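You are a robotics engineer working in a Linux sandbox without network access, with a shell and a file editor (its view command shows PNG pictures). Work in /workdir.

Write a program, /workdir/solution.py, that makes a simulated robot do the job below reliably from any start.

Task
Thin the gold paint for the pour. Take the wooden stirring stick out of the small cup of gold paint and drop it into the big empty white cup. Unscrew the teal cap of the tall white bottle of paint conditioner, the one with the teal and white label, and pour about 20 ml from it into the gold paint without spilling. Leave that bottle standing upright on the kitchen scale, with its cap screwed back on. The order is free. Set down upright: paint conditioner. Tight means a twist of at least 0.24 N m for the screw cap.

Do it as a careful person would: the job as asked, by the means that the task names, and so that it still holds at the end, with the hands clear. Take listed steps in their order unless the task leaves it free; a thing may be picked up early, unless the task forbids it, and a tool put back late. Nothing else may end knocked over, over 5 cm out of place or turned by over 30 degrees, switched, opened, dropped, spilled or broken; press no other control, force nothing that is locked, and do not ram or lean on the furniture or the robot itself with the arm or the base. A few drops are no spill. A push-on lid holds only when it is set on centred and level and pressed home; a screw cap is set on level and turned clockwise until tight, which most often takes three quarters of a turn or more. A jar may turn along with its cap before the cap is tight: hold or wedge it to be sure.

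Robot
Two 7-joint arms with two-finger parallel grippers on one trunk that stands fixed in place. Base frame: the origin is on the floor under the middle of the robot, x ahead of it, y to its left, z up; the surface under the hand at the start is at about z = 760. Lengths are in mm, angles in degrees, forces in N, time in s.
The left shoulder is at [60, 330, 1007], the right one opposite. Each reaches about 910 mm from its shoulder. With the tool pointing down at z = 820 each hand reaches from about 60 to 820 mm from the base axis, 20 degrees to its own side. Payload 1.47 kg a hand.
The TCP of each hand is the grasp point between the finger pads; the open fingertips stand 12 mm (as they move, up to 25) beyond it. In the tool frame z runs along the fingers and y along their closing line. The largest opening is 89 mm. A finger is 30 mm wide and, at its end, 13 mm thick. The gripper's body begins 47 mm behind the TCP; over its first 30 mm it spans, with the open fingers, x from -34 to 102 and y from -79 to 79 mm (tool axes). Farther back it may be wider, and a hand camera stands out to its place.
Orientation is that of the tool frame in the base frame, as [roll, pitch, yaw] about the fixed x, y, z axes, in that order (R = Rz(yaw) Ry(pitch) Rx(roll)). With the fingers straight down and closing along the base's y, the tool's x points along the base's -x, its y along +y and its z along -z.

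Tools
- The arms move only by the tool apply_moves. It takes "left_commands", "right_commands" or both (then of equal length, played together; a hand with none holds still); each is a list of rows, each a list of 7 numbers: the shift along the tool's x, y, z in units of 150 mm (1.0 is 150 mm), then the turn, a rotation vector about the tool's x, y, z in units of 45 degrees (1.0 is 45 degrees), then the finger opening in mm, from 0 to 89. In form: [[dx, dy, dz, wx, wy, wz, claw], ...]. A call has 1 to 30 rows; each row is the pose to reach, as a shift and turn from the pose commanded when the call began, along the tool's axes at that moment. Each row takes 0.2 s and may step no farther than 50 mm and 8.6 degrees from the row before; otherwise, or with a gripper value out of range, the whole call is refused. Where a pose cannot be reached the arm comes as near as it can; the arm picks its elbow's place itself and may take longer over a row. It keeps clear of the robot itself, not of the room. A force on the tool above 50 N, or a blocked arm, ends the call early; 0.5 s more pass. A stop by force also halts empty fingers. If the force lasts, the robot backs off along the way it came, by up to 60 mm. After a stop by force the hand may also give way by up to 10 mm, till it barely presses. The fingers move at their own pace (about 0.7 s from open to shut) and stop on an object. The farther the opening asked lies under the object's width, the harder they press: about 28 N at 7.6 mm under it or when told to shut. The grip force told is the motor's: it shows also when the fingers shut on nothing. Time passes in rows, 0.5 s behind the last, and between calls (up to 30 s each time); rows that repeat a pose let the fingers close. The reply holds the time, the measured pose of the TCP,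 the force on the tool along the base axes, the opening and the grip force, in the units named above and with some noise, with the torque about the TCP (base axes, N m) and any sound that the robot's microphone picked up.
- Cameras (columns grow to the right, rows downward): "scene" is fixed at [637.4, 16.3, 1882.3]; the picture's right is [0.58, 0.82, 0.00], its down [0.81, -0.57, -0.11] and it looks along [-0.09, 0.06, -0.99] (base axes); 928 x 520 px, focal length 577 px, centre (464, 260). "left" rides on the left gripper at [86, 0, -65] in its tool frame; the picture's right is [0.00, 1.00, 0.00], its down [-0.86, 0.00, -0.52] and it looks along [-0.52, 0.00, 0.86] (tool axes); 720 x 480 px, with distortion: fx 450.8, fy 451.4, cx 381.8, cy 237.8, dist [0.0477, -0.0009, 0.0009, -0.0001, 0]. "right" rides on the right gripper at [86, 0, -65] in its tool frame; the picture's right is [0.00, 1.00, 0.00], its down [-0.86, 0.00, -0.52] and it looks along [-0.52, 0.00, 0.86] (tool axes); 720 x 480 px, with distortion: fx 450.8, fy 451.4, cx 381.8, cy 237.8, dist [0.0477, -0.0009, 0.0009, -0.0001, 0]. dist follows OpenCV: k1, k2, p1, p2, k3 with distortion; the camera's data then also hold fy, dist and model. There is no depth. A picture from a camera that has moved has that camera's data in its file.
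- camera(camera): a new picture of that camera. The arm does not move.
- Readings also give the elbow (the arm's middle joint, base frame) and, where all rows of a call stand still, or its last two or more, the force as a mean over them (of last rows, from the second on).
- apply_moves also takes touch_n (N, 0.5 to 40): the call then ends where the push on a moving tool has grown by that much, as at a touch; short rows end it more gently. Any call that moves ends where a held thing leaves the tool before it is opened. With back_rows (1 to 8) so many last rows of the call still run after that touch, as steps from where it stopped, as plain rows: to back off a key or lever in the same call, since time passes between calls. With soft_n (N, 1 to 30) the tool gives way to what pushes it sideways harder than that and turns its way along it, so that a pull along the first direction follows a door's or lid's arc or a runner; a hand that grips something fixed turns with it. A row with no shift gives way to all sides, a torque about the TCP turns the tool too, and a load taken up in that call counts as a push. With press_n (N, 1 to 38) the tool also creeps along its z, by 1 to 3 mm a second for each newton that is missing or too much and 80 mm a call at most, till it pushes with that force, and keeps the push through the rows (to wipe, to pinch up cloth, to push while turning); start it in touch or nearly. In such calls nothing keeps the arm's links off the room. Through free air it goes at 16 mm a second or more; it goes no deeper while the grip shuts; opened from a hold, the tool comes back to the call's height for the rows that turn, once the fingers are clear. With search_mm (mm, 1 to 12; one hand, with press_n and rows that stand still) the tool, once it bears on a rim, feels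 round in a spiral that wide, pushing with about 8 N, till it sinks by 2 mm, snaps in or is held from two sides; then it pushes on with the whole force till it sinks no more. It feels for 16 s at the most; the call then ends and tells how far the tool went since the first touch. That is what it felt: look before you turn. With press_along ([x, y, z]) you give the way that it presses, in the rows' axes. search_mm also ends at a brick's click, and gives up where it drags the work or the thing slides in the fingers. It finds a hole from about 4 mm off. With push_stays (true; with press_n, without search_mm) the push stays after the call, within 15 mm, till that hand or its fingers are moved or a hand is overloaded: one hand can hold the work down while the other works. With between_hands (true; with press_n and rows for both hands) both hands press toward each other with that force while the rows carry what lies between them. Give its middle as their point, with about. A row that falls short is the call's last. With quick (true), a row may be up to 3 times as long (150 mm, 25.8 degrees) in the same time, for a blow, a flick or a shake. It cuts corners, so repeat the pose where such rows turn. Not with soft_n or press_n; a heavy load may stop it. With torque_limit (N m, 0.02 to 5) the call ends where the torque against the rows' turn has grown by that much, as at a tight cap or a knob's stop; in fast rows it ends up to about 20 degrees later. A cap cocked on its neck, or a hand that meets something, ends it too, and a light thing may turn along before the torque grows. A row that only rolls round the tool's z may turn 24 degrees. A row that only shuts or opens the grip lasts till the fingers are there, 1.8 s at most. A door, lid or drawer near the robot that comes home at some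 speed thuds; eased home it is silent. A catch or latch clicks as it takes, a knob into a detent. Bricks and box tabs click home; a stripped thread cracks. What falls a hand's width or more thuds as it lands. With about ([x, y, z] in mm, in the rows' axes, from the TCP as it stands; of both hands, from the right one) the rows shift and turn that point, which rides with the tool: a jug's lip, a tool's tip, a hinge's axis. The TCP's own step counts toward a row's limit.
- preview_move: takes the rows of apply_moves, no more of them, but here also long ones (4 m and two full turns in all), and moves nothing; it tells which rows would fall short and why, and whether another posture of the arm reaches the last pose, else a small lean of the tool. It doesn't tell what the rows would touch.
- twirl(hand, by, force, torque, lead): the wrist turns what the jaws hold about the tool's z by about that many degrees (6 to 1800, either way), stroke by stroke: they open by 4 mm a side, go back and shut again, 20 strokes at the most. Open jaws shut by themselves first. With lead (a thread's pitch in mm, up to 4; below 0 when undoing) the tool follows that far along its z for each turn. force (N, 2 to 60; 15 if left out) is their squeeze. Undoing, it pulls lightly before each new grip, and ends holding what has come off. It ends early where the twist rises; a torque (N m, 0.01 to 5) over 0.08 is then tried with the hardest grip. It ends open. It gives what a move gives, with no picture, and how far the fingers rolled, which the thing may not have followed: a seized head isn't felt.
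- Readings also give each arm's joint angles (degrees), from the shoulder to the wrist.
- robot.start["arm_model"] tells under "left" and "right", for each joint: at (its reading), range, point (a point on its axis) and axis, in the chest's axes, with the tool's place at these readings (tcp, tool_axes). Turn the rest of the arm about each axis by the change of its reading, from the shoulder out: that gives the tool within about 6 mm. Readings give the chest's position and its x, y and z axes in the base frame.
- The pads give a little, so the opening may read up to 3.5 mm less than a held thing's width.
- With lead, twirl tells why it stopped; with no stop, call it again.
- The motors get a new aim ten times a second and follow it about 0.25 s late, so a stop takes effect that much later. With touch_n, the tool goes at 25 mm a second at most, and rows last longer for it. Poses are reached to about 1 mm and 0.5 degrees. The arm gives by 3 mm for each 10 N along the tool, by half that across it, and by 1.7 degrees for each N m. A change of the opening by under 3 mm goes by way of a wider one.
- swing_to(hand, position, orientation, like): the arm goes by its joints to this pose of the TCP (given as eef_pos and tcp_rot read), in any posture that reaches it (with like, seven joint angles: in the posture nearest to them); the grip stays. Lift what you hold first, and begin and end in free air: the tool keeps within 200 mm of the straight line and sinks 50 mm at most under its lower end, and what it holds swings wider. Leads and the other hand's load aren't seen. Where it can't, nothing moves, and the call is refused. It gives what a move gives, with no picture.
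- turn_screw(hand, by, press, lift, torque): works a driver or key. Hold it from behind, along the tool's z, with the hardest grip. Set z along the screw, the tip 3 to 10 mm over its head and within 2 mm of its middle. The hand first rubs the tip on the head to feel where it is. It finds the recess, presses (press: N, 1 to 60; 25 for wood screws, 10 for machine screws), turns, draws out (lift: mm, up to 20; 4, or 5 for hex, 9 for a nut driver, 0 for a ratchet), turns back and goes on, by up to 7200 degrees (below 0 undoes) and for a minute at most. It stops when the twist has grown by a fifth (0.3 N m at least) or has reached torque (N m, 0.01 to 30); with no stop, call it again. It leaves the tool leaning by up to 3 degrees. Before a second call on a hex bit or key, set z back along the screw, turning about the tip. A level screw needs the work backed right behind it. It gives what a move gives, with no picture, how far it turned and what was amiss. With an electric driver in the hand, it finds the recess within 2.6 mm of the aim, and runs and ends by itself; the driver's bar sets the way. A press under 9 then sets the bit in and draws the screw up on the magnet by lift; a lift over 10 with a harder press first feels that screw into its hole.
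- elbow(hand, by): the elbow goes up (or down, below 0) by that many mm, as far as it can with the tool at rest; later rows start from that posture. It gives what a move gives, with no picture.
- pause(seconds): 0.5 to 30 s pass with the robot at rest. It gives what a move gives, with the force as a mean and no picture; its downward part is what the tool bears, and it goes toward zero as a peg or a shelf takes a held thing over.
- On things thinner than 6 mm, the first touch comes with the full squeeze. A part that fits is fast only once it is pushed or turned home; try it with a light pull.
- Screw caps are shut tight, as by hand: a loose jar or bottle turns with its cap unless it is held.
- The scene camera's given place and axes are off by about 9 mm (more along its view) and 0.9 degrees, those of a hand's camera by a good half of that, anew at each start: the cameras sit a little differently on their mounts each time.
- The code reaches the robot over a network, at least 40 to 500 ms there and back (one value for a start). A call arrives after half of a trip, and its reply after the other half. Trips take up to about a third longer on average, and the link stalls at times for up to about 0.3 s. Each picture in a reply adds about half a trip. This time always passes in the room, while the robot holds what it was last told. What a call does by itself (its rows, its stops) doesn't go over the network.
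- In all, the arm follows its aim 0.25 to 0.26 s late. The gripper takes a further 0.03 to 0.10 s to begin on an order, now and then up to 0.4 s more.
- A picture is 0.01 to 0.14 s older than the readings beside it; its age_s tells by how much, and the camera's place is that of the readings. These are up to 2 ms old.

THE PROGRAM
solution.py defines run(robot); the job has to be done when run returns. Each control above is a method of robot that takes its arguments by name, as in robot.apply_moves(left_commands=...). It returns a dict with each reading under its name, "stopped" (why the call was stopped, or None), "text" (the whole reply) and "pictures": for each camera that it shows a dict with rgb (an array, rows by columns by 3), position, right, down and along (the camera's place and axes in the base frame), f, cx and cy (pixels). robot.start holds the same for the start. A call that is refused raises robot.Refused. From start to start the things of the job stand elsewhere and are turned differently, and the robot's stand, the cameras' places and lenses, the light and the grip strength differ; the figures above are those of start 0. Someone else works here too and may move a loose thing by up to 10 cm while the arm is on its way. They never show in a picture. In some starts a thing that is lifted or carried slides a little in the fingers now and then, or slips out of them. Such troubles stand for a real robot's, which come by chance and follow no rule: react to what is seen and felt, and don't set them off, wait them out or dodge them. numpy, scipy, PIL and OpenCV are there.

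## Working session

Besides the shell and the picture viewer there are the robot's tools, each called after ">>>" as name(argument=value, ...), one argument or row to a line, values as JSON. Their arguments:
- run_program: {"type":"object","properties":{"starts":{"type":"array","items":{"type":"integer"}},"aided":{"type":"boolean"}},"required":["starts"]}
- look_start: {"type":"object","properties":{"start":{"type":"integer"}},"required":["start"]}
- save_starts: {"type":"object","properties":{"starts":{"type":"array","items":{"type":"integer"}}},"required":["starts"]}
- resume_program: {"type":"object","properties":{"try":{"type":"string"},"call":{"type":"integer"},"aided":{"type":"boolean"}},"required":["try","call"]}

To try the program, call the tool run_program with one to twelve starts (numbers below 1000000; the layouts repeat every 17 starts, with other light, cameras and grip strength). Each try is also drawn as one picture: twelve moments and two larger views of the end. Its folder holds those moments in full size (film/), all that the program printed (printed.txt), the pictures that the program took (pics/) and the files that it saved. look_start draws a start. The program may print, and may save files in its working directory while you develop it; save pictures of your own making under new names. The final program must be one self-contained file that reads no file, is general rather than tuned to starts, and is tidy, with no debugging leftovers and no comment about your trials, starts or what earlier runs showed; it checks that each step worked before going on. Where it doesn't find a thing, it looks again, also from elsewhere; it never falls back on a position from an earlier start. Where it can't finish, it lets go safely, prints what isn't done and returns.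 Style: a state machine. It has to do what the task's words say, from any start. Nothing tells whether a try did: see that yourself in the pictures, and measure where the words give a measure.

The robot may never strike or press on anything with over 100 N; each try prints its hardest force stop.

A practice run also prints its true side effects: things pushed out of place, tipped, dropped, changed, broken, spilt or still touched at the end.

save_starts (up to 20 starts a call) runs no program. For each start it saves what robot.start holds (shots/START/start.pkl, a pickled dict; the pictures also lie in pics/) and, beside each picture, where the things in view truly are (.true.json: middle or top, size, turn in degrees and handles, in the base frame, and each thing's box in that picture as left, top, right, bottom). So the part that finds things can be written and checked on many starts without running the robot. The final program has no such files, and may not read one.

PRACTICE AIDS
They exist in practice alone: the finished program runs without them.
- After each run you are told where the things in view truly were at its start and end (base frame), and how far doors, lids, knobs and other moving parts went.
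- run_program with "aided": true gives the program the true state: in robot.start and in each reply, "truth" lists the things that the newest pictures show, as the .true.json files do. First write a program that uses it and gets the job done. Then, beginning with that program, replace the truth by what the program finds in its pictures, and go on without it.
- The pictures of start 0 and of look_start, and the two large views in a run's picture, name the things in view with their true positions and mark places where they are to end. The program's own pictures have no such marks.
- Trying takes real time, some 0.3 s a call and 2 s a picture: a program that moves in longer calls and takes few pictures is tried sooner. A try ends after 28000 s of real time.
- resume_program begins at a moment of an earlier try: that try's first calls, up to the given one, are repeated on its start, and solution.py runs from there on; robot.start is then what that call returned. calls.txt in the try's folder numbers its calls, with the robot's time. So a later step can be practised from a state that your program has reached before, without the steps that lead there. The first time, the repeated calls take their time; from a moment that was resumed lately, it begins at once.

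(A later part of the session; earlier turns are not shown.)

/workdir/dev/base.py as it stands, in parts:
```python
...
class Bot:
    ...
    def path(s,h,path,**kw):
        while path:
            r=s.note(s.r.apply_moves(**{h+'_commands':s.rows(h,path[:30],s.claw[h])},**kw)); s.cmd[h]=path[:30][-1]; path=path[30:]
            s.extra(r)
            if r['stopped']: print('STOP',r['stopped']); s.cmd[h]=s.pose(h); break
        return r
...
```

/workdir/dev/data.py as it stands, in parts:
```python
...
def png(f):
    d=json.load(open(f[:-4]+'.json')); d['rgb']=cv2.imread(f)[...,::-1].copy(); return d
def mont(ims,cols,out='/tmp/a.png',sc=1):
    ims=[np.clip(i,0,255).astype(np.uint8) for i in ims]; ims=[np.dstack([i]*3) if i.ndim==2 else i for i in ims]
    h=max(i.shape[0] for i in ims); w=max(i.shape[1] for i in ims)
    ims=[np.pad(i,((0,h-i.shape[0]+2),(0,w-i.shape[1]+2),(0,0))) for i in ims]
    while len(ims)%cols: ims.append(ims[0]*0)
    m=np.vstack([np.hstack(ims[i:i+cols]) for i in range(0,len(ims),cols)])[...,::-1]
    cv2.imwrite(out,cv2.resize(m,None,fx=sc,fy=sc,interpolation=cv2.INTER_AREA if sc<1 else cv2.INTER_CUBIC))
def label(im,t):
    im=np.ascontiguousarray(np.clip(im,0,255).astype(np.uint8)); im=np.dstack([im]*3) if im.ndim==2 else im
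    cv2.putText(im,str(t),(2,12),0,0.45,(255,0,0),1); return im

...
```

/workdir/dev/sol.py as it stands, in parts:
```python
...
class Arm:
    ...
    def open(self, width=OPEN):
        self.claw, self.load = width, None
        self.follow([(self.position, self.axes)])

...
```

>>> run_program(
  starts=[0,3,13,14],
)

```text
start 0: the program ran to its end; ended at 379 s after 225 calls; force stops 0; side effects: conditioner is still touched; conditioner/cap is still touched; picture: runs/010_start0/film.png
truly, at the start (base frame, mm): gold stirring stick middle [860.0, 73.0, 852.0], turned -145.0 degrees; big cup middle [385.0, -171.0, 819.0], turned 158.0 degrees; paint conditioner bottle middle [485.0, 176.0, 869.0], turned 9.0 degrees; gold paint cup middle [874.0, 82.0, 829.0], turned -90.0 degrees; kitchen scale pan top [538.0, 20.0, 778.0], turned -90.0 degrees; screw cap middle [485.0, 176.0, 973.0], turned 9.0 degrees; kitchen scale tare button middle [434.0, -35.0, 779.0], slid to -0.0 (shut 0.0, open 2.0); kitchen scale middle [520.0, 20.0, 769.0], turned -90.0 degrees
truly, at the end (base frame, mm): gold stirring stick middle [400.0, -164.0, 817.0], turned 29.0 degrees; big cup middle [385.0, -171.0, 819.0], turned 158.0 degrees; paint conditioner bottle middle [537.0, 20.0, 887.0], turned 49.0 degrees; gold paint cup middle [874.0, 82.0, 829.0], turned -90.0 degrees; screw cap middle [535.0, 19.0, 1064.0], turned -29.0 degrees; kitchen scale middle [520.0, 20.0, 769.0], turned -90.0 degrees; canvas middle [900.0, 100.0, 791.0], turned -90.0 degrees; gold paint flip lid middle [873.0, -240.0, 858.0], turned to -0.0 degrees (shut 0.0, open 150.0); flip-top cap middle [873.0, -240.0, 848.0], turned -168.0 degrees; metallic gold paint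 bottle middle [873.0, -240.0, 806.0], turned -168.0 degrees; screw cap middle [833.0, -314.0, 893.0], turned -162.0 degrees
truly, parts that move: kitchen scale tare button slides from 0 (shut) to 2 (open) mm: -0 at the start, -0 to -0 on the way, -0 at the end; gold paint flip lid turns from 0 (shut) to 150 (open) degrees: -0 at the start, -0 to -0 on the way, -0 at the end; hair dryer switch slides from 0 (shut) to 20 (open) mm: -0 at the start, -0 to -0 on the way, -0 at the end
13, 0.9700000286102295]]
scale [537.2  19.5 778. ] -0.2752654019942414
grams 624 [[0.800000011920929, 0.9599999785423279], [0.6499999761581421, 0.9700000286102295], [0.41999998688697815, 0.9700000286102295]]
poured 0.0
== carry_to_paint 245.7
spout [873.   81.2 858. ] -25.008978253839782
== pour 268.6
aim [873.3  81.2 858. ] None 0.4912141
== stand_up 273.3
== set_on_scale 279.9
scale [536.9  19.7 778. ] -0.2986111957649602
== weigh 298.9
scale [536.9  19.8 778. ] -0.252891099792351
grams 624 [[0.7900000214576721, 0.9599999785423279], [0.6600000262260437, 0.9700000286102295], [0.4099999964237213, 0.9700000286102295]]
scale [537.   19.8 778. ] -0.27088807610717447
grams 624 [[0.800000011920929, 0.9599999785423279], [0.6600000262260437, 0.9700000286102295], [0.4000000059604645, 0.9700000286102295]]
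poured 0.0
== carry_to_paint 302.9
spout [873.1  81.2 858. ] -25.003816396831375
== pour 325.0
aim [873.1  81.3 858. ] None 0.38549644
== stand_up 329.9
== set_on_scale 336.2
scale [537.   19.8 778. ] -0.2705730416136044
== weigh 354.5
scale [537.   19.8 778. ] -0.25277693667089646
grams 625 [[0.7900000214576721, 0.9700000286102295], [0.6399999856948853, 0.9700000286102295], [0.7900000214576721, 0.9599999785423279]]
scale [537.   19.8 778. ] -0.26034493802760794
grams 625 [[0.800000011920929, 0.9700000286102295], [0.6399999856948853, 0.9700000286102295], [0.7900000214576721, 0.9599999785423279]]
poured -1.0
== screw_on 358.4
mouth [535.8  18.7 997. ] 0.96891004 held (array([ 11.8,  -0.2, -20.7,   8.3]), 7.56089661315529) [536.3  20.2 906.5]
screw_on: the cap and the bottle's mouth aren't both to be seen
== screw_on 368.3
mouth [536.   18.6 997. ] 0.9653889 held (array([ 12. ,   0.2, -20.8,   8. ]), 7.717200253935663) [536.4  20.2 906.5]
screw_on: the cap and the bottle's mouth aren't both to be seen
== screw_on 370.9
mouth [536.1  18.7 997. ] 0.9723896 held (array([ 17.6,  -0.1, -24.6,  10.7]), 11.752613320241528) [536.4  20.2 906.5]
screw_on: the cap and the bottle's mouth aren't both to be seen
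== screw_on 373.5
mouth [536.3  18.6 997. ] 0.9692358 held (array([ 12.3,   0.2, -20.5,   8.5]), 7.4398063565535635) [536.4  20.2 906.5]
screw_on: the cap and the bottle's mouth aren't both to be seen
== screw_on 376.1
mouth [536.   18.8 997. ] 0.9697464 held (array([ 17.1,  -0.1, -24.2,  10.8]), 11.566785929144926) [536.4  20.2 906.5]
screw_on: the cap and the bottle's mouth aren't both to be seen
Giving up at the step 'screw_on'.
Not done: cap screwed on, 20 ml poured.

start 3: the program ran to its end; ended at 408 s after 221 calls; force stops 0; side effects: none; picture: runs/010_start3/film.png
truly, at the start (base frame, mm): gold stirring stick middle [760.0, 22.0, 852.0], turned -145.0 degrees; big cup middle [501.0, -423.0, 819.0], turned -117.0 degrees; paint conditioner bottle middle [412.0, 171.0, 869.0], turned 154.0 degrees; gold paint cup middle [774.0, 32.0, 829.0], turned -90.0 degrees; kitchen scale pan top [438.0, -30.0, 778.0], turned -90.0 degrees; screw cap middle [412.0, 171.0, 973.0], turned 154.0 degrees; kitchen scale middle [420.0, -30.0, 769.0], turned -90.0 degrees; kitchen scale tare button middle [334.0, -85.0, 779.0], slid to -0.0 (shut 0.0, open 2.0)
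truly, at the end (base frame, mm): gold stirring stick middle [482.0, -418.0, 818.0], turned 168.0 degrees; big cup middle [501.0, -423.0, 819.0], turned -117.0 degrees; paint conditioner bottle middle [440.0, -31.0, 887.0], turned 176.0 degrees; gold paint cup middle [774.0, 32.0, 829.0], turned -90.0 degrees; screw cap middle [440.0, -31.0, 991.0], turned 114.0 degrees; kitchen scale tare button middle [334.0, -85.0, 779.0], slid to -0.0 (shut 0.0, open 2.0); kitchen scale middle [420.0, -30.0, 769.0], turned -90.0 degrees; screw cap middle [733.0, -364.0, 893.0], turned -162.0 degrees; black paint cup middle [630.0, -425.0, 789.0], turned -90.0 degrees
truly, parts that move: kitchen scale tare button slides from 0 (shut) to 2 (open) mm: -0 at the start, -0 to -0 on the way, -0 at the end; gold paint flip lid turns from 0 (shut) to 150 (open) degrees: -0 at the start, -0 to -0 on the way, -0 at the end; hair dryer switch slides from 0 (shut) to 20 (open) mm: -0 at the start, -0 to -0 on the way, -0 at the end
 -28.5 778. ] 0.06361917901224345
grams 625 [[0.7900000214576721, 0.9700000286102295], [0.6600000262260437, 0.9800000190734863], [0.800000011920929, 0.9700000286102295]]
scale [438.6 -28.5 778. ] 0.05122458260035395
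grams 625 [[0.7900000214576721, 0.9700000286102295], [0.6600000262260437, 0.9800000190734863], [0.7900000214576721, 0.9700000286102295]]
poured 0.0
== carry_to_paint 177.7
spout [774.1  32.8 858. ] -34.60566447397373
== pour 200.3
aim [774.1  32.8 858. ] None 0.60727155
== stand_up 205.0
== set_on_scale 211.3
scale [438.8 -28.2 778. ] 0.06503306720013247
== weigh 230.9
scale [438.9 -28.1 778. ] 0.08707065460316597
grams 624 [[0.8100000023841858, 0.9700000286102295], [0.6800000071525574, 0.9800000190734863], [0.5099999904632568, 0.9800000190734863]]
scale [438.9 -28.1 778. ] 0.09323030602970145
grams 624 [[0.8100000023841858, 0.9700000286102295], [0.6800000071525574, 0.9800000190734863], [0.5, 0.9800000190734863]]
poured 1.0
== carry_to_paint 234.8
spout [773.9  32.6 858. ] -34.61916761899775
== pour 257.2
aim [773.9  32.8 858. ] None 0.60034287
== stand_up 261.9
== set_on_scale 268.0
scale [438.5 -28.4 778. ] 0.10418220227303544
== weigh 287.0
scale [438.6 -28.2 778. ] 0.12822946343972763
grams 624 [[0.800000011920929, 0.9700000286102295], [0.6700000166893005, 0.9800000190734863], [0.49000000953674316, 0.9800000190734863]]
scale [438.6 -28.2 778. ] 0.12823771621098234
grams 624 [[0.800000011920929, 0.9700000286102295], [0.6800000071525574, 0.9800000190734863], [0.49000000953674316, 0.9800000190734863]]
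poured 1.0
== carry_to_paint 290.9
spout [774.2  32.5 858. ] -34.61913613355126
== pour 314.3
aim [774.3  32.6 858. ] None 0.5887647
== stand_up 318.9
== set_on_scale 326.0
scale [438.6 -28.4 778. ] 0.10272884062437762
== weigh 346.2
scale [438.7 -28.4 778. ] 0.11567995875653073
grams 624 [[0.8100000023841858, 0.9700000286102295], [0.6700000166893005, 0.9800000190734863], [0.5, 0.9800000190734863]]
scale [438.7 -28.4 778. ] 0.0931344899149407
grams 624 [[0.8100000023841858, 0.9700000286102295], [0.6700000166893005, 0.9800000190734863], [0.5, 0.9800000190734863]]
poured 1.0
== screw_on 350.0
mouth [439.1 -30.1 997. ] 0.947175 held (array([-1.2, -1.1,  1.2,  1. ]), 0.8657866133862714) [438.8 -28.3 906.4]
seated True [0.2 0.4 0.9]
== tighten 366.3
   >> 394.2 fingers rolled: 332.0
   >> 394.2 stopped: the twist at the wrist rose to the torque asked for
tight True [ 440.8  -30.4 1001.6] 0.5115608671056568
== clear_hands 397.7
Not done: 20 ml poured.

start 13: the program ran to its end; ended at 373 s after 220 calls; force stops 0; side effects: conditioner is still touched; conditioner/cap is still touched; picture: runs/010_start13/film.png
truly, at the start (base frame, mm): gold stirring stick middle [810.0, -28.0, 852.0], turned -145.0 degrees; big cup middle [442.0, -358.0, 819.0], turned 25.0 degrees; paint conditioner bottle middle [378.0, 172.0, 869.0], turned -148.0 degrees; gold paint cup middle [824.0, -18.0, 829.0], turned -90.0 degrees; kitchen scale pan top [488.0, -80.0, 778.0], turned -90.0 degrees; screw cap middle [378.0, 172.0, 973.0], turned -148.0 degrees; kitchen scale tare button middle [384.0, -135.0, 779.0], slid to -0.0 (shut 0.0, open 2.0); kitchen scale middle [470.0, -80.0, 769.0], turned -90.0 degrees
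truly, at the end (base frame, mm): gold stirring stick middle [461.0, -361.0, 818.0], turned -4.0 degrees; big cup middle [442.0, -358.0, 819.0], turned 25.0 degrees; paint conditioner bottle middle [490.0, -86.0, 887.0], turned -111.0 degrees; gold paint cup middle [824.0, -18.0, 829.0], turned -90.0 degrees; screw cap middle [488.0, -81.0, 1091.0], turned 159.0 degrees; kitchen scale middle [470.0, -80.0, 769.0], turned -90.0 degrees; canvas middle [850.0, 0.0, 791.0], turned -90.0 degrees; gold paint flip lid middle [823.0, -340.0, 858.0], turned to -0.0 degrees (shut 0.0, open 150.0); flip-top cap middle [823.0, -340.0, 848.0], turned -168.0 degrees; metallic gold paint bottle middle [823.0, -340.0, 806.0], turned -168.0 degrees; screw cap middle [783.0, -414.0, 893.0], turned -162.0 degrees
truly, parts that move: kitchen scale tare button slides from 0 (shut) to 2 (open) mm: -0 at the start, -0 to -0 on the way, -0 at the end; gold paint flip lid turns from 0 (shut) to 150 (open) degrees: -0 at the start, -0 to -0 on the way, -0 at the end; hair dryer switch slides from 0 (shut) to 20 (open) mm: -0 at the start, -0 to -0 on the way, -0 at the end
0.9800000190734863], [0.49000000953674316, 0.9800000190734863]]
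scale [487.8 -80.2 778. ] 0.260820504330432
grams 624 [[0.800000011920929, 0.9700000286102295], [0.6700000166893005, 0.9800000190734863], [0.49000000953674316, 0.9800000190734863]]
poured 1.0
== carry_to_paint 234.2
spout [823.4 -19.1 858. ] -32.578750577552825
== pour 258.7
aim [823.4 -19.  858. ] None 0.4618934
== stand_up 263.7
== set_on_scale 270.4
scale [487.9 -79.9 778. ] 0.2190645431144126
== weigh 288.3
scale [487.7 -80.  778. ] 0.21971055104161374
grams 624 [[0.800000011920929, 0.9700000286102295], [0.6600000262260437, 0.9800000190734863], [0.49000000953674316, 0.9800000190734863]]
scale [487.7 -79.9 778. ] 0.2325175949733863
grams 624 [[0.800000011920929, 0.9700000286102295], [0.6700000166893005, 0.9800000190734863], [0.47999998927116394, 0.9800000190734863]]
poured 1.0
== carry_to_paint 292.3
spout [823.4 -19.1 858. ] -32.58140390628664
== pour 317.7
aim [823.4 -19.2 858. ] None 0.49040842
== stand_up 322.6
== set_on_scale 328.9
scale [487.9 -79.8 778. ] 0.2515590539686658
== weigh 348.1
scale [487.9 -79.7 778. ] 0.2579958204146006
grams 624 [[0.800000011920929, 0.9700000286102295], [0.6600000262260437, 0.9800000190734863], [0.5, 0.9800000190734863]]
scale [487.9 -79.7 778. ] 0.253101679153741
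grams 624 [[0.800000011920929, 0.9700000286102295], [0.6600000262260437, 0.9800000190734863], [0.5, 0.9800000190734863]]
poured 1.0
== screw_on 352.2
mouth [490.1 -86.4 997. ] 0.96594155 held (array([ 16.7,   1.1, -36.4,  29.5]), 28.615422204621957) [488.  -80.5 906.3]
screw_on: the cap and the bottle's mouth aren't both to be seen
== screw_on 361.8
mouth [490.4 -86.4 997. ] 0.9710213 held (array([ 16.6,   1.3, -35.8,  29.5]), 28.60052832494697) [488.  -80.5 906.3]
screw_on: the cap and the bottle's mouth aren't both to be seen
== screw_on 364.6
mouth [490.2 -86.3 997. ] 0.96727455 held (array([ 14.7,   0.9, -35. ,  29.9]), 29.492222276760263) [488.  -80.5 906.3]
screw_on: the cap and the bottle's mouth aren't both to be seen
== screw_on 367.3
mouth [490.4 -86.  997. ] 0.97336733 held (array([ 14.8,   1. , -34.9,  29.7]), 29.602919120690153) [488.  -80.5 906.3]
screw_on: the cap and the bottle's mouth aren't both to be seen
== screw_on 370.0
mouth [490.2 -86.3 997. ] 0.9717518 held (array([ 14.3,   1. , -34.5,  29.9]), 29.38879859428534) [488.  -80.5 906.3]
screw_on: the cap and the bottle's mouth aren't both to be seen
Giving up at the step 'screw_on'.
Not done: cap screwed on, 20 ml poured.

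start 14: the program ran to its end; ended at 409 s after 244 calls; force stops 0; side effects: none; picture: runs/010_start14/film.png
truly, at the start (base frame, mm): gold stirring stick middle [860.0, 72.0, 852.0], turned -145.0 degrees; big cup middle [590.0, -133.0, 819.0], turned -103.0 degrees; paint conditioner bottle middle [443.0, 420.0, 869.0], turned -79.0 degrees; gold paint cup middle [874.0, 82.0, 829.0], turned -90.0 degrees; kitchen scale pan top [538.0, 20.0, 778.0], turned -90.0 degrees; screw cap middle [443.0, 420.0, 973.0], turned -79.0 degrees
truly, at the end (base frame, mm): gold stirring stick middle [586.0, -134.0, 821.0], turned -158.0 degrees; big cup middle [590.0, -133.0, 819.0], turned -103.0 degrees; paint conditioner bottle middle [542.0, 16.0, 887.0], turned -83.0 degrees; gold paint cup middle [874.0, 82.0, 829.0], turned -90.0 degrees; screw cap middle [542.0, 16.0, 991.0], turned -152.0 degrees; kitchen scale tare button middle [434.0, -35.0, 779.0], slid to -0.0 (shut 0.0, open 2.0); kitchen scale middle [520.0, 20.0, 769.0], turned -90.0 degrees
truly, parts that move: kitchen scale tare button slides from 0 (shut) to 2 (open) mm: -0 at the start, -0 to -0 on the way, -0 at the end; gold paint flip lid turns from 0 (shut) to 150 (open) degrees: -0 at the start, -0 to -0 on the way, -0 at the end; hair dryer switch slides from 0 (shut) to 20 (open) mm: -0 at the start, -0 to -0 on the way, -0 at the end
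3279], [0.6499999761581421, 0.9700000286102295], [0.4099999964237213, 0.9700000286102295]]
poured 0.0
== carry_to_paint 181.3
spout [873.8  82.3 858. ] -24.927568132842715
== pour 202.3
aim [873.8  82.3 858. ] None 0.66534793
== stand_up 207.0
== set_on_scale 213.2
scale [537.8  20.7 778. ] -0.17521446303860533
== weigh 231.5
scale [537.8  20.8 778. ] -0.11414864484750029
grams 624 [[0.8100000023841858, 0.9599999785423279], [0.6499999761581421, 0.9599999785423279], [0.4000000059604645, 0.9700000286102295]]
scale [537.8  20.9 778. ] -0.09195502582169617
grams 624 [[0.8100000023841858, 0.9599999785423279], [0.6499999761581421, 0.9599999785423279], [0.4000000059604645, 0.9700000286102295]]
poured 0.0
== carry_to_paint 234.8
spout [873.8  82.2 858. ] -24.938002901428444
== pour 255.7
aim [873.7  82.3 858. ] None 0.64057934
== stand_up 260.2
== set_on_scale 266.3
scale [537.5  20.7 778. ] -0.19555396985789458
== weigh 284.8
scale [537.5  20.8 778. ] -0.13874414183033829
grams 624 [[0.7900000214576721, 0.9599999785423279], [0.6399999856948853, 0.9700000286102295], [0.4000000059604645, 0.9700000286102295]]
scale [537.5  20.8 778. ] -0.13848939266048155
grams 624 [[0.7900000214576721, 0.9599999785423279], [0.6399999856948853, 0.9700000286102295], [0.4099999964237213, 0.9700000286102295]]
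poured 0.0
== carry_to_paint 288.2
spout [873.6  82.1 858. ] -24.944331146562256
== pour 309.6
aim [873.6  82.2 858. ] None 0.6642853
== stand_up 314.9
== set_on_scale 320.9
scale [537.4  21.  778. ] -0.20529805091113137
== weigh 339.8
scale [537.4  21.2 778. ] -0.13700095876620055
grams 624 [[0.7900000214576721, 0.9599999785423279], [0.6499999761581421, 0.9700000286102295], [0.4099999964237213, 0.9700000286102295]]
scale [537.4  21.2 778. ] -0.16351432369637062
grams 624 [[0.7900000214576721, 0.9599999785423279], [0.6499999761581421, 0.9700000286102295], [0.4099999964237213, 0.9700000286102295]]
poured 0.0
== screw_on 343.1
mouth [541.3  16.9 997. ] 0.9767338 held (array([ 0.1, -0.5,  1.2, -1. ]), 0.6358929018789451) [538.8  20.7 906. ]
seated True [ 1.  -0.2  9.9]
screw_on: the cap didn't go onto the neck
== screw_on 357.5
mouth [541.1  16.8 997. ] 0.9739582 held (array([ 0.1, -0.7,  0.6, -0.8]), 0.7372367186727925) [538.8  20.6 906. ]
seated True [0.1 0.2 0.3]
== tighten 370.0
   >> 397.5 fingers rolled: 321.0
   >> 397.5 stopped: the twist at the wrist rose to the torque asked for
tight True [ 540.9   15.8 1002.3] 0.559539957796195
== clear_hands 400.8
Not done: 20 ml poured.
```

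```bash
cd /workdir/runs/010_start0 && cut -c1-170 printed.txt | head -70; ls pics | tr '\n' ' '
```

```text
== calibrate 0.0
mount right [-1.23, 4.376, 7.692, 0.839, 0.349, 0.271]
mount left [-1.27, -5.276, 6.412, -0.046, 0.025, -0.626]
== take_stick 29.3
gold [873.6  81.9 858. ] level 831.5 stick (array([ 833.7,   54.2,  900.4, -144.4,   56.2,   47.5]), 0.5500909690933834)
== drop_stick 62.6
big cup [ 384. -172.  878.]
== take_bottle 82.9
scale [537.   19.5 778. ] -0.21067835353926467
bottle [485.8 173.9 760. ] [  0.7  -4.2 143.5]
bottle [485.2 174.9 760. ] [-1.6  1.7 67.5]
== set_on_scale 120.1
scale [536.8  19.5 778. ] -0.29453252369104044
== unscrew 133.4
cap [ 536.5   18.8 1000. ] [537.7  18.9 905. ]
   >> 169.0 fingers rolled: -440.0
   >> 169.0 stopped: it has come off its thread and is still held
== weigh 170.7
scale [536.8  19.6 778. ] -0.25801001474210217
grams 624 [[0.800000011920929, 0.9599999785423279], [0.6499999761581421, 0.9700000286102295], [0.4099999964237213, 0.9700000286102295]]
scale [536.8  19.6 778. ] -0.2692459493859466
grams 624 [[0.800000011920929, 0.9599999785423279], [0.6499999761581421, 0.9700000286102295], [0.4099999964237213, 0.9700000286102295]]
poured 0.0
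== carry_to_paint 185.9
spout [873.2  81.3 858. ] -24.99694273113233
== pour 209.6
aim [873.2  81.4 858. ] None 0.409573
== stand_up 214.4
== set_on_scale 221.0
scale [537.1  19.5 778. ] -0.2815400233801245
== weigh 241.8
scale [537.2  19.5 778. ] -0.26813590579999785
grams 624 [[0.800000011920929, 0.9599999785423279], [0.6499999761581421, 0.9700000286102295], [0.4099999964237213, 0.9700000286102295]]
scale [537.2  19.5 778. ] -0.2752654019942414
grams 624 [[0.800000011920929, 0.9599999785423279], [0.6499999761581421, 0.9700000286102295], [0.41999998688697815, 0.9700000286102295]]
poured 0.0
== carry_to_paint 245.7
spout [873.   81.2 858. ] -25.008978253839782
== pour 268.6
aim [873.3  81.2 858. ] None 0.4912141
== stand_up 273.3
== set_on_scale 279.9
scale [536.9  19.7 778. ] -0.2986111957649602
== weigh 298.9
scale [536.9  19.8 778. ] -0.252891099792351
grams 624 [[0.7900000214576721, 0.9599999785423279], [0.6600000262260437, 0.9700000286102295], [0.4099999964237213, 0.9700000286102295]]
scale [537.   19.8 778. ] -0.27088807610717447
grams 624 [[0.800000011920929, 0.9599999785423279], [0.6600000262260437, 0.9700000286102295], [0.4000000059604645, 0.9700000286102295]]
poured 0.0
== carry_to_paint 302.9
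spout [873.1  81.2 858. ] -25.003816396831375
== pour 325.0
aim [873.1  81.3 858. ] None 0.38549644
== stand_up 329.9
== set_on_scale 336.2
scale [537.   19.8 778. ] -0.2705730416136044
== weigh 354.5
scale [537.   19.8 778. ] -0.25277693667089646
grams 625 [[0.7900000214576721, 0.9700000286102295], [0.6399999856948853, 0.9700000286102295], [0.7900000214576721, 0.9599999785423279]]
scale [537.   19.8 778. ] -0.26034493802760794
grams 625 [[0.800000011920929, 0.9700000286102295], [0.6399999856948853, 0.9700000286102295], [0.7900000214576721, 0.9599999785423279]]
poured -1.0
== screw_on 358.4
mouth [535.8  18.7 997. ] 0.96891004 held (array([ 11.8,  -0.2, -20.7,   8.3]), 7.56089661315529) [536.3  20.2 906.5]
screw_on: the cap and the bottle's mouth aren't both to be seen
== screw_on 368.3
mouth [536.   18.6 997. ] 0.9653889 held (array([ 12. ,   0.2, -20.8,   8. ]), 7.717200253935663) [536.4  20.2 906.5]
screw_on: the cap and the bottle's mouth aren't both to be seen
== screw_on 370.9
mouth [536.1  18.7 997. ] 0.9723896 held (array([ 17.6,  -0.1, -24.6,  10.7]), 11.752613320241528) [536.4  20.2 906.5]
000_left.json 000_left.png 000_right.json 000_right.png 000_scene.json 000_scene.png 003_right.json 003_right.png 007_right.json 007_right.png 010_right.json 010_right.png 015_left.json 015_left.png 019_left.json 019_left.png 022_left.json 022_left.png 026_scene.json 026_scene.png 031_right.json 031_right.png 035_right.json 035_right.png 044_right.json 044_right.png 053_scene.json 053_scene.png 057_right.json 057_right.png 060_right.json 060_right.png 067_right.json 067_right.png 068_scene.json 068_scene.png 073_right.json 073_right.png 076_scene.json 076_scene.png 078_scene.json 078_scene.png 081_left.json 081_left.png 085_left.json 085_left.png 105_right.json 105_right.png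 115_right.json 115_right.png 129_right.json 129_right.png 131_right.json 131_right.png 138_right.json 138_right.png 142_right.json 142_right.png 145_right.json 145_right.png 150_right.json 150_right.png 160_right.json 160_right.png 166_right.json 166_right.png 168_right.json 168_right.png 175_right.json 175_right.png 178_right.json 178_right.png 181_right.json 181_right.png 186_right.json 186_right.png 196_right.json 196_right.png 202_right.json 202_right.png 204_right.json 204_right.png 210_right.json 210_right.png 214_right.json 214_right.png 217_right.json 217_right.png 221_right.json 221_right.png 231_right.json 231_right.png 237_right.json 237_right.png 239_right.json 239_right.png 245_right.json 245_right.png 248_right.json 248_right.png 252_right.json 252_right.png 255_right.json 255_right.png 258_right.json 258_right.png 
```

View /workdir/runs/010_start0/film.png

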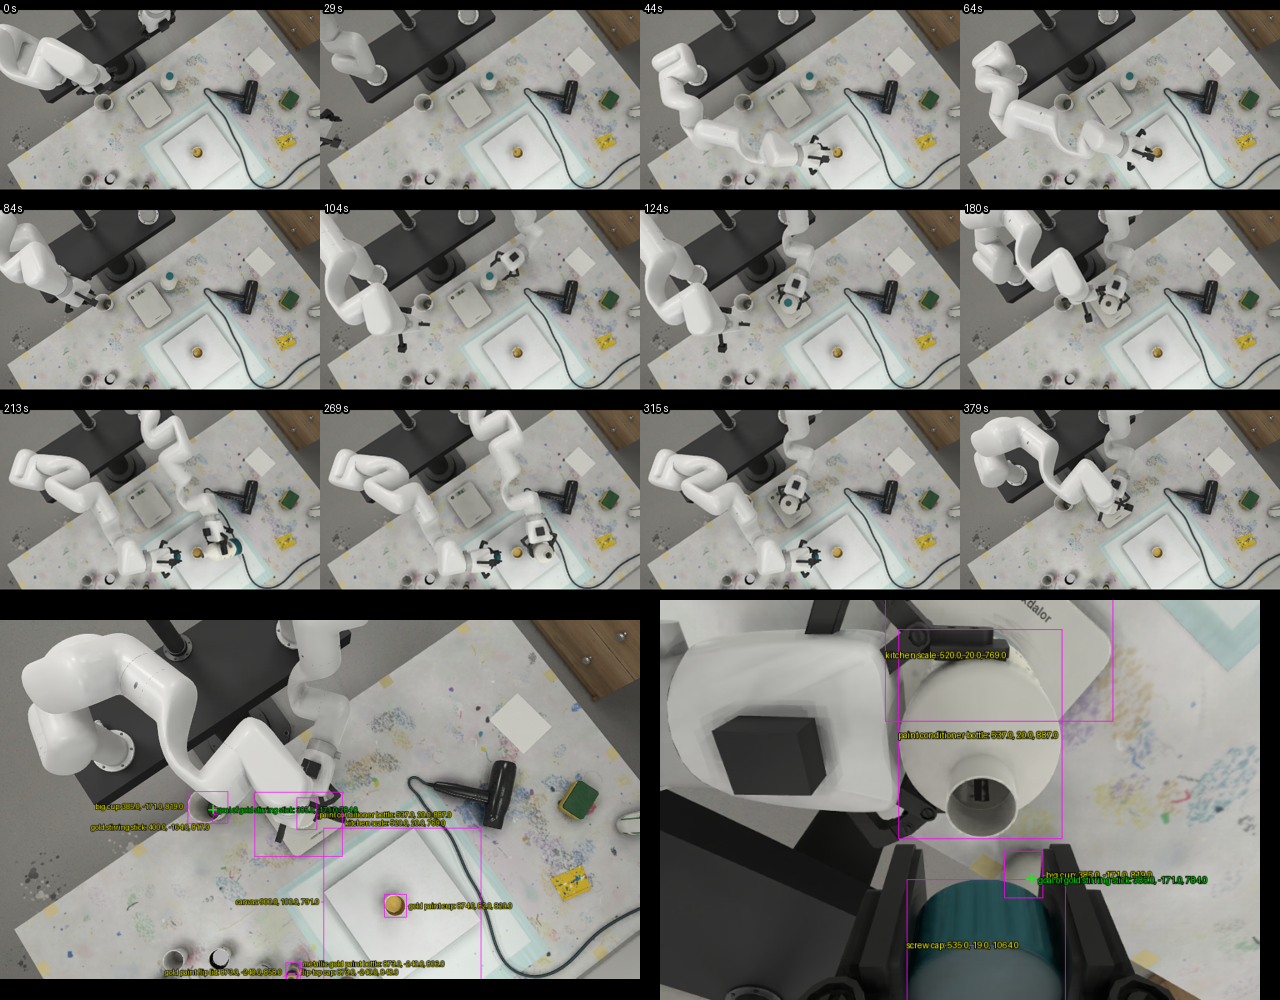

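```bash
cd /workdir/runs && cat ../dev/pm.py ../dev/data.py; for s in 0 3 13 14; do echo $s; grep -n "camera" 010_start$s/calls.txt | tr '\n' ';' | cut -c1-1500; echo; done; sed -n 1,5p 010_start0/calls.txt
```

```text
import sys,pickle,cv2,numpy as np,os
# pm.py out cols scale pkls
out,cols,sc=sys.argv[1],int(sys.argv[2]),float(sys.argv[3])
ims=[]
for f in sys.argv[4:]:
    im=np.ascontiguousarray(pickle.load(open(f,'rb'))['rgb']) if f.endswith('pkl') else cv2.imread(f)[...,::-1]
    im=cv2.resize(im,(int(720*sc),int(480*sc)),interpolation=cv2.INTER_AREA).copy()
    cv2.putText(im,os.path.basename(f)[:-4],(3,14),0,0.5,(255,0,0),1); ims.append(im)
while len(ims)%cols: ims.append(ims[0]*0)
cv2.imwrite(out,np.vstack([np.hstack(ims[i:i+cols]) for i in range(0,len(ims),cols)])[...,::-1])
import pickle,json,glob,numpy as np,cv2,sys,os,time
np.set_printoptions(precision=1,suppress=True,linewidth=200)
STARTS=sorted(int(os.path.basename(p)) for p in glob.glob('/workdir/shots/*'))
def shot(k):
    s=pickle.load(open(f'/workdir/shots/{k}/start.pkl','rb')); T={}
    for c in('scene','left','right'):
        d=json.load(open(f'/workdir/shots/{k}/pics/000_{c}.true.json'))
        for x in (d['things'] if isinstance(d,dict) else d): T[x['name']]=np.array(x.get('centre',x.get('top')))
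    T['screw cap']=T['paint conditioner bottle']+[0,0,104]
    return s,T
def pk(f): return pickle.load(open(f,'rb'))
MOUNTS=pk('/workdir/dev/mounts.pkl')
def png(f):
    d=json.load(open(f[:-4]+'.json')); d['rgb']=cv2.imread(f)[...,::-1].copy(); return d
def mont(ims,cols,out='/tmp/a.png',sc=1):
    ims=[np.clip(i,0,255).astype(np.uint8) for i in ims]; ims=[np.dstack([i]*3) if i.ndim==2 else i for i in ims]
    h=max(i.shape[0] for i in ims); w=max(i.shape[1] for i in ims)
    ims=[np.pad(i,((0,h-i.shape[0]+2),(0,w-i.shape[1]+2),(0,0))) for i in ims]
    while len(ims)%cols: ims.append(ims[0]*0)
    m=np.vstack([np.hstack(ims[i:i+cols]) for i in range(0,len(ims),cols)])[...,::-1]
    cv2.imwrite(out,cv2.resize(m,None,fx=sc,fy=sc,interpolation=cv2.INTER_AREA if sc<1 else cv2.INTER_CUBIC))
def label(im,t):
    im=np.ascontiguousarray(np.clip(im,0,255).astype(np.uint8)); im=np.dstack([im]*3) if im.ndim==2 else im
    cv2.putText(im,str(t),(2,12),0,0.45,(255,0,0),1); return im

def truth(p,n):
    x=p['truth'][n]; return np.array(x.get('centre',x.get('top')))
0
3:3 3.2 s camera;6:6 7.2 s camera;9:9 10.3 s camera;13:13 18.9 s camera;16:16 22.8 s camera;19:19 25.9 s camera;22:22 31.6 s camera;26:26 39.6 s camera;29:29 44.1 s camera;37:37 53.8 s camera;44:44 64.0 s camera;47:47 70.1 s camera;50:50 72.6 s camera;56:56 83.1 s camera;57:57 83.6 s camera;61:61 90.5 s camera;64:64 94.2 s camera;66:66 97.8 s camera;69:69 102.0 s camera;72:72 104.8 s camera;89:89 127.9 s camera;97:97 139.9 s camera;109:109 184.4 s camera;111:111 186.2 s camera;117:117 197.3 s camera;120:120 200.1 s camera;123:123 206.2 s camera;127:127 214.6 s camera;136:136 235.3 s camera;141:141 244.1 s camera;143:143 245.9 s camera;149:149 257.1 s camera;152:152 259.9 s camera;155:155 266.0 s camera;159:159 273.5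 s camera;168:168 294.1 s camera;173:173 301.3 s camera;175:175 303.1 s camera;181:181 313.6 s camera;184:184 316.5 s camera;187:187 322.5 s camera;191:191 330.1 s camera;200:200 350.3 s camera;205:205 356.8 s camera;207:207 358.6 s camera;213:213 368.5 s camera;216:216 371.1 s camera;219:219 373.7 s camera;222:222 376.2 s camera;225:225 378.9 s camera;

3
3:3 3.7 s camera;6:6 7.6 s camera;9:9 10.7 s camera;13:13 18.7 s camera;16:16 22.6 s camera;19:19 26.2 s camera;22:22 32.3 s camera;26:26 39.1 s camera;29:29 42.9 s camera;36:36 51.5 s camera;43:43 61.0 s camera;46:46 66.8 s camera;52:52 77.2 s camera;53:53 77.6 s camera;57:57 83.5 s camera;60:60 87.8 s camera;62:62 91.3 s camera;65:65 95.1 s camera;68:68 97.9 s camera;82:82 118.3 s camera;90:90 130.3 s camera;102:102 176.0 s camera;104:104 177.9 s camera;110:110 188.9 s camera;113:113 191.5 s camera;116:116 197.7 s camera;120:120 205.2 s camera;129:129 225.5 s camera;134:134 233.2 s camera;136:136 234.9 s camera;142:142 245.9 s camera;145:145 248.6 s camera;148:148 254.6 s camera;152:152 262.1 s camera;161:161 282.1 s camera;166:166 289.3 s camera;168:168 291.0 s camera;174:174 302.9 s camera;177:177 305.5 s camera;180:180 311.8 s camera;184:184 319.1 s camera;193:193 340.8 s camera;198:198 348.4 s camera;200:200 350.2 s camera;205:205 358.3 s camera;215:215 397.9 s camera;

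13
3:3 3.7 s camera;6:6 7.8 s camera;9:9 11.0 s camera;13:13 18.4 s camera;16:16 22.4 s camera;19:19 25.7 s camera;22:22 30.9 s camera;26:26 37.8 s camera;29:29 41.8 s camera;34:34 47.0 s camera;41:41 57.2 s camera;45:45 63.1 s camera;48:48 67.2 s camera;54:54 77.7 s camera;55:55 78.2 s camera;59:59 84.4 s camera;62:62 88.2 s camera;64:64 91.8 s camera;67:67 95.8 s camera;70:70 98.7 s camera;82:82 117.6 s camera;90:90 130.2 s camera;102:102 174.7 s camera;104:104 176.5 s camera;110:110 187.5 s camera;113:113 190.7 s camera;116:116 196.9 s camera;120:120 204.5 s camera;129:129 225.3 s camera;134:134 232.5 s camera;136:136 234.4 s camera;143:143 247.0 s camera;146:146 249.9 s camera;149:149 256.2 s camera;153:153 263.9 s camera;162:162 284.8 s camera;167:167 290.7 s camera;169:169 292.6 s camera;176:176 305.8 s camera;179:179 308.8 s camera;182:182 315.1 s camera;186:186 322.8 s camera;195:195 343.3 s camera;200:200 350.5 s camera;202:202 352.5 s camera;208:208 362.1 s camera;211:211 364.8 s camera;214:214 367.5 s camera;217:217 370.2 s camera;220:220 372.9 s camera;

14
3:3 8.1 s camera;6:6 11.6 s camera;9:9 14.2 s camera;13:13 20.7 s camera;16:16 24.2 s camera;19:19 26.8 s camera;22:22 32.0 s camera;26:26 38.1 s camera;29:29 41.5 s camera;34:34 46.0 s camera;41:41 54.8 s camera;45:45 59.9 s camera;48:48 65.2 s camera;51:51 67.5 s camera;57:57 77.4 s camera;58:58 77.6 s camera;61:61 82.2 s camera;65:65 88.6 s camera;68:68 91.8 s camera;70:70 95.1 s camera;73:73 98.5 s camera;76:76 101.7 s camera;90:90 121.7 s camera;98:98 132.8 s camera;114:114 179.8 s camera;116:116 181.4 s camera;122:122 191.3 s camera;125:125 193.5 s camera;128:128 199.9 s camera;132:132 207.1 s camera;141:141 226.4 s camera;146:146 233.4 s camera;148:148 234.9 s camera;154:154 245.3 s camera;157:157 247.5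 s camera;160:160 253.4 s camera;164:164 260.3 s camera;173:173 279.6 s camera;178:178 286.7 s camera;180:180 288.2 s camera;186:186 298.5 s camera;189:189 301.1 s camera;192:192 306.6 s camera;196:196 314.9 s camera;205:205 334.5 s camera;210:210 341.7 s camera;212:212 343.2 s camera;217:217 351.0 s camera;226:226 360.6 s camera;238:238 400.9 s camera;

1 1.8 s swing_to
2 3.0 s pause
3 3.2 s camera
4 5.8 s swing_to
5 7.0 s pause
```

```bash
cd /workdir/dev && cat >> data.py <<'E'

import re
def pics(t):
    """(time, state, file) for each picture of a try"""
    d=f'/workdir/runs/{t}'
    times=[float(l.split()[1]) for l in open(d+'/calls.txt') if l.split()[3]=='camera']
    fs=[f for f in sorted(glob.glob(d+'/pics/*.png'),key=lambda f:int(os.path.basename(f).split('_')[0])) if not os.path.basename(f).startswith('000')]
    st=[(float(l.split()[2]),l.split()[1]) for l in open(d+'/printed.txt') if l.startswith('== ')]
    out=[]
    for tm,f in zip(times,fs):
        s=[n for a,n in st if a<tm-0.45] or ['?']
        out.append((tm,s[-1],f))
    return out
def mounts(t):
    return {l.split()[1]:np.array(json.loads(l[l.index('['):])) for l in open(f'/workdir/runs/{t}/printed.txt') if l.startswith('mount')}
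def pose_at(t,tm,hand):
    from scipy.spatial.transform import Rotation
    best=None
    for l in open(f'/workdir/runs/{t}/moves.txt'):
        w=l.split()
        if float(w[0])<=tm and w[2]==hand[0]: best=l
    a=re.findall(r'\[[^\]]*\]',best)
    return np.array(json.loads(a[0])),Rotation.from_euler('xyz',json.loads(a[1]),degrees=True).as_matrix()
E
cat > t8.py <<'E'
from data import *
ims=[]
for s in (0,3,13,14):
    P=pics(f'010_start{s}')
    a=[p for p in P if p[1]=='pour'][0]; b=[p for p in P if p[1]=='screw_on'][0]
    print(a,b)
    ims+=[label(png(a[2])['rgb'],s),label(png(b[2])['rgb'],s)]
mont(ims[::2]+ims[1::2],4,sc=0.62)
E
python3 t8.py; head -3 ../runs/010_start0/moves.txt
```

```text
(214.6, 'pour', '/workdir/runs/010_start0/pics/150_right.png') (368.5, 'screw_on', '/workdir/runs/010_start0/pics/245_right.png')
(205.2, 'pour', '/workdir/runs/010_start3/pics/143_right.png') (358.3, 'screw_on', '/workdir/runs/010_start3/pics/238_right.png')
(204.5, 'pour', '/workdir/runs/010_start13/pics/142_right.png') (362.1, 'screw_on', '/workdir/runs/010_start13/pics/240_right.png')
(207.1, 'pour', '/workdir/runs/010_start14/pics/154_right.png') (351.0, 'screw_on', '/workdir/runs/010_start14/pics/248_right.png')
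   1.8     3 r call [355.9, -231.3, 1114.2] [179.9, 0.1, 169.9] F[-1.3, 0.1, -0.4] op 89.0 0 q[9, -32, 7, 122, 4, 90, -155]
   3.0     4 r call [356.1, -230.9, 1114.4] [180.0, 0.1, 169.9] F[0.0, -0.1, -0.3] op 89.0 0 q[9, -32, 7, 121, 3, 90, -155]
   5.8     8 r call [462.9, -103.2, 1114.7] [-179.9, 0.0, 110.3] F[-0.2, 0.5, -0.4] op 89.0 0 q[7, -2, 22, 95, 1, 87, -82]
```

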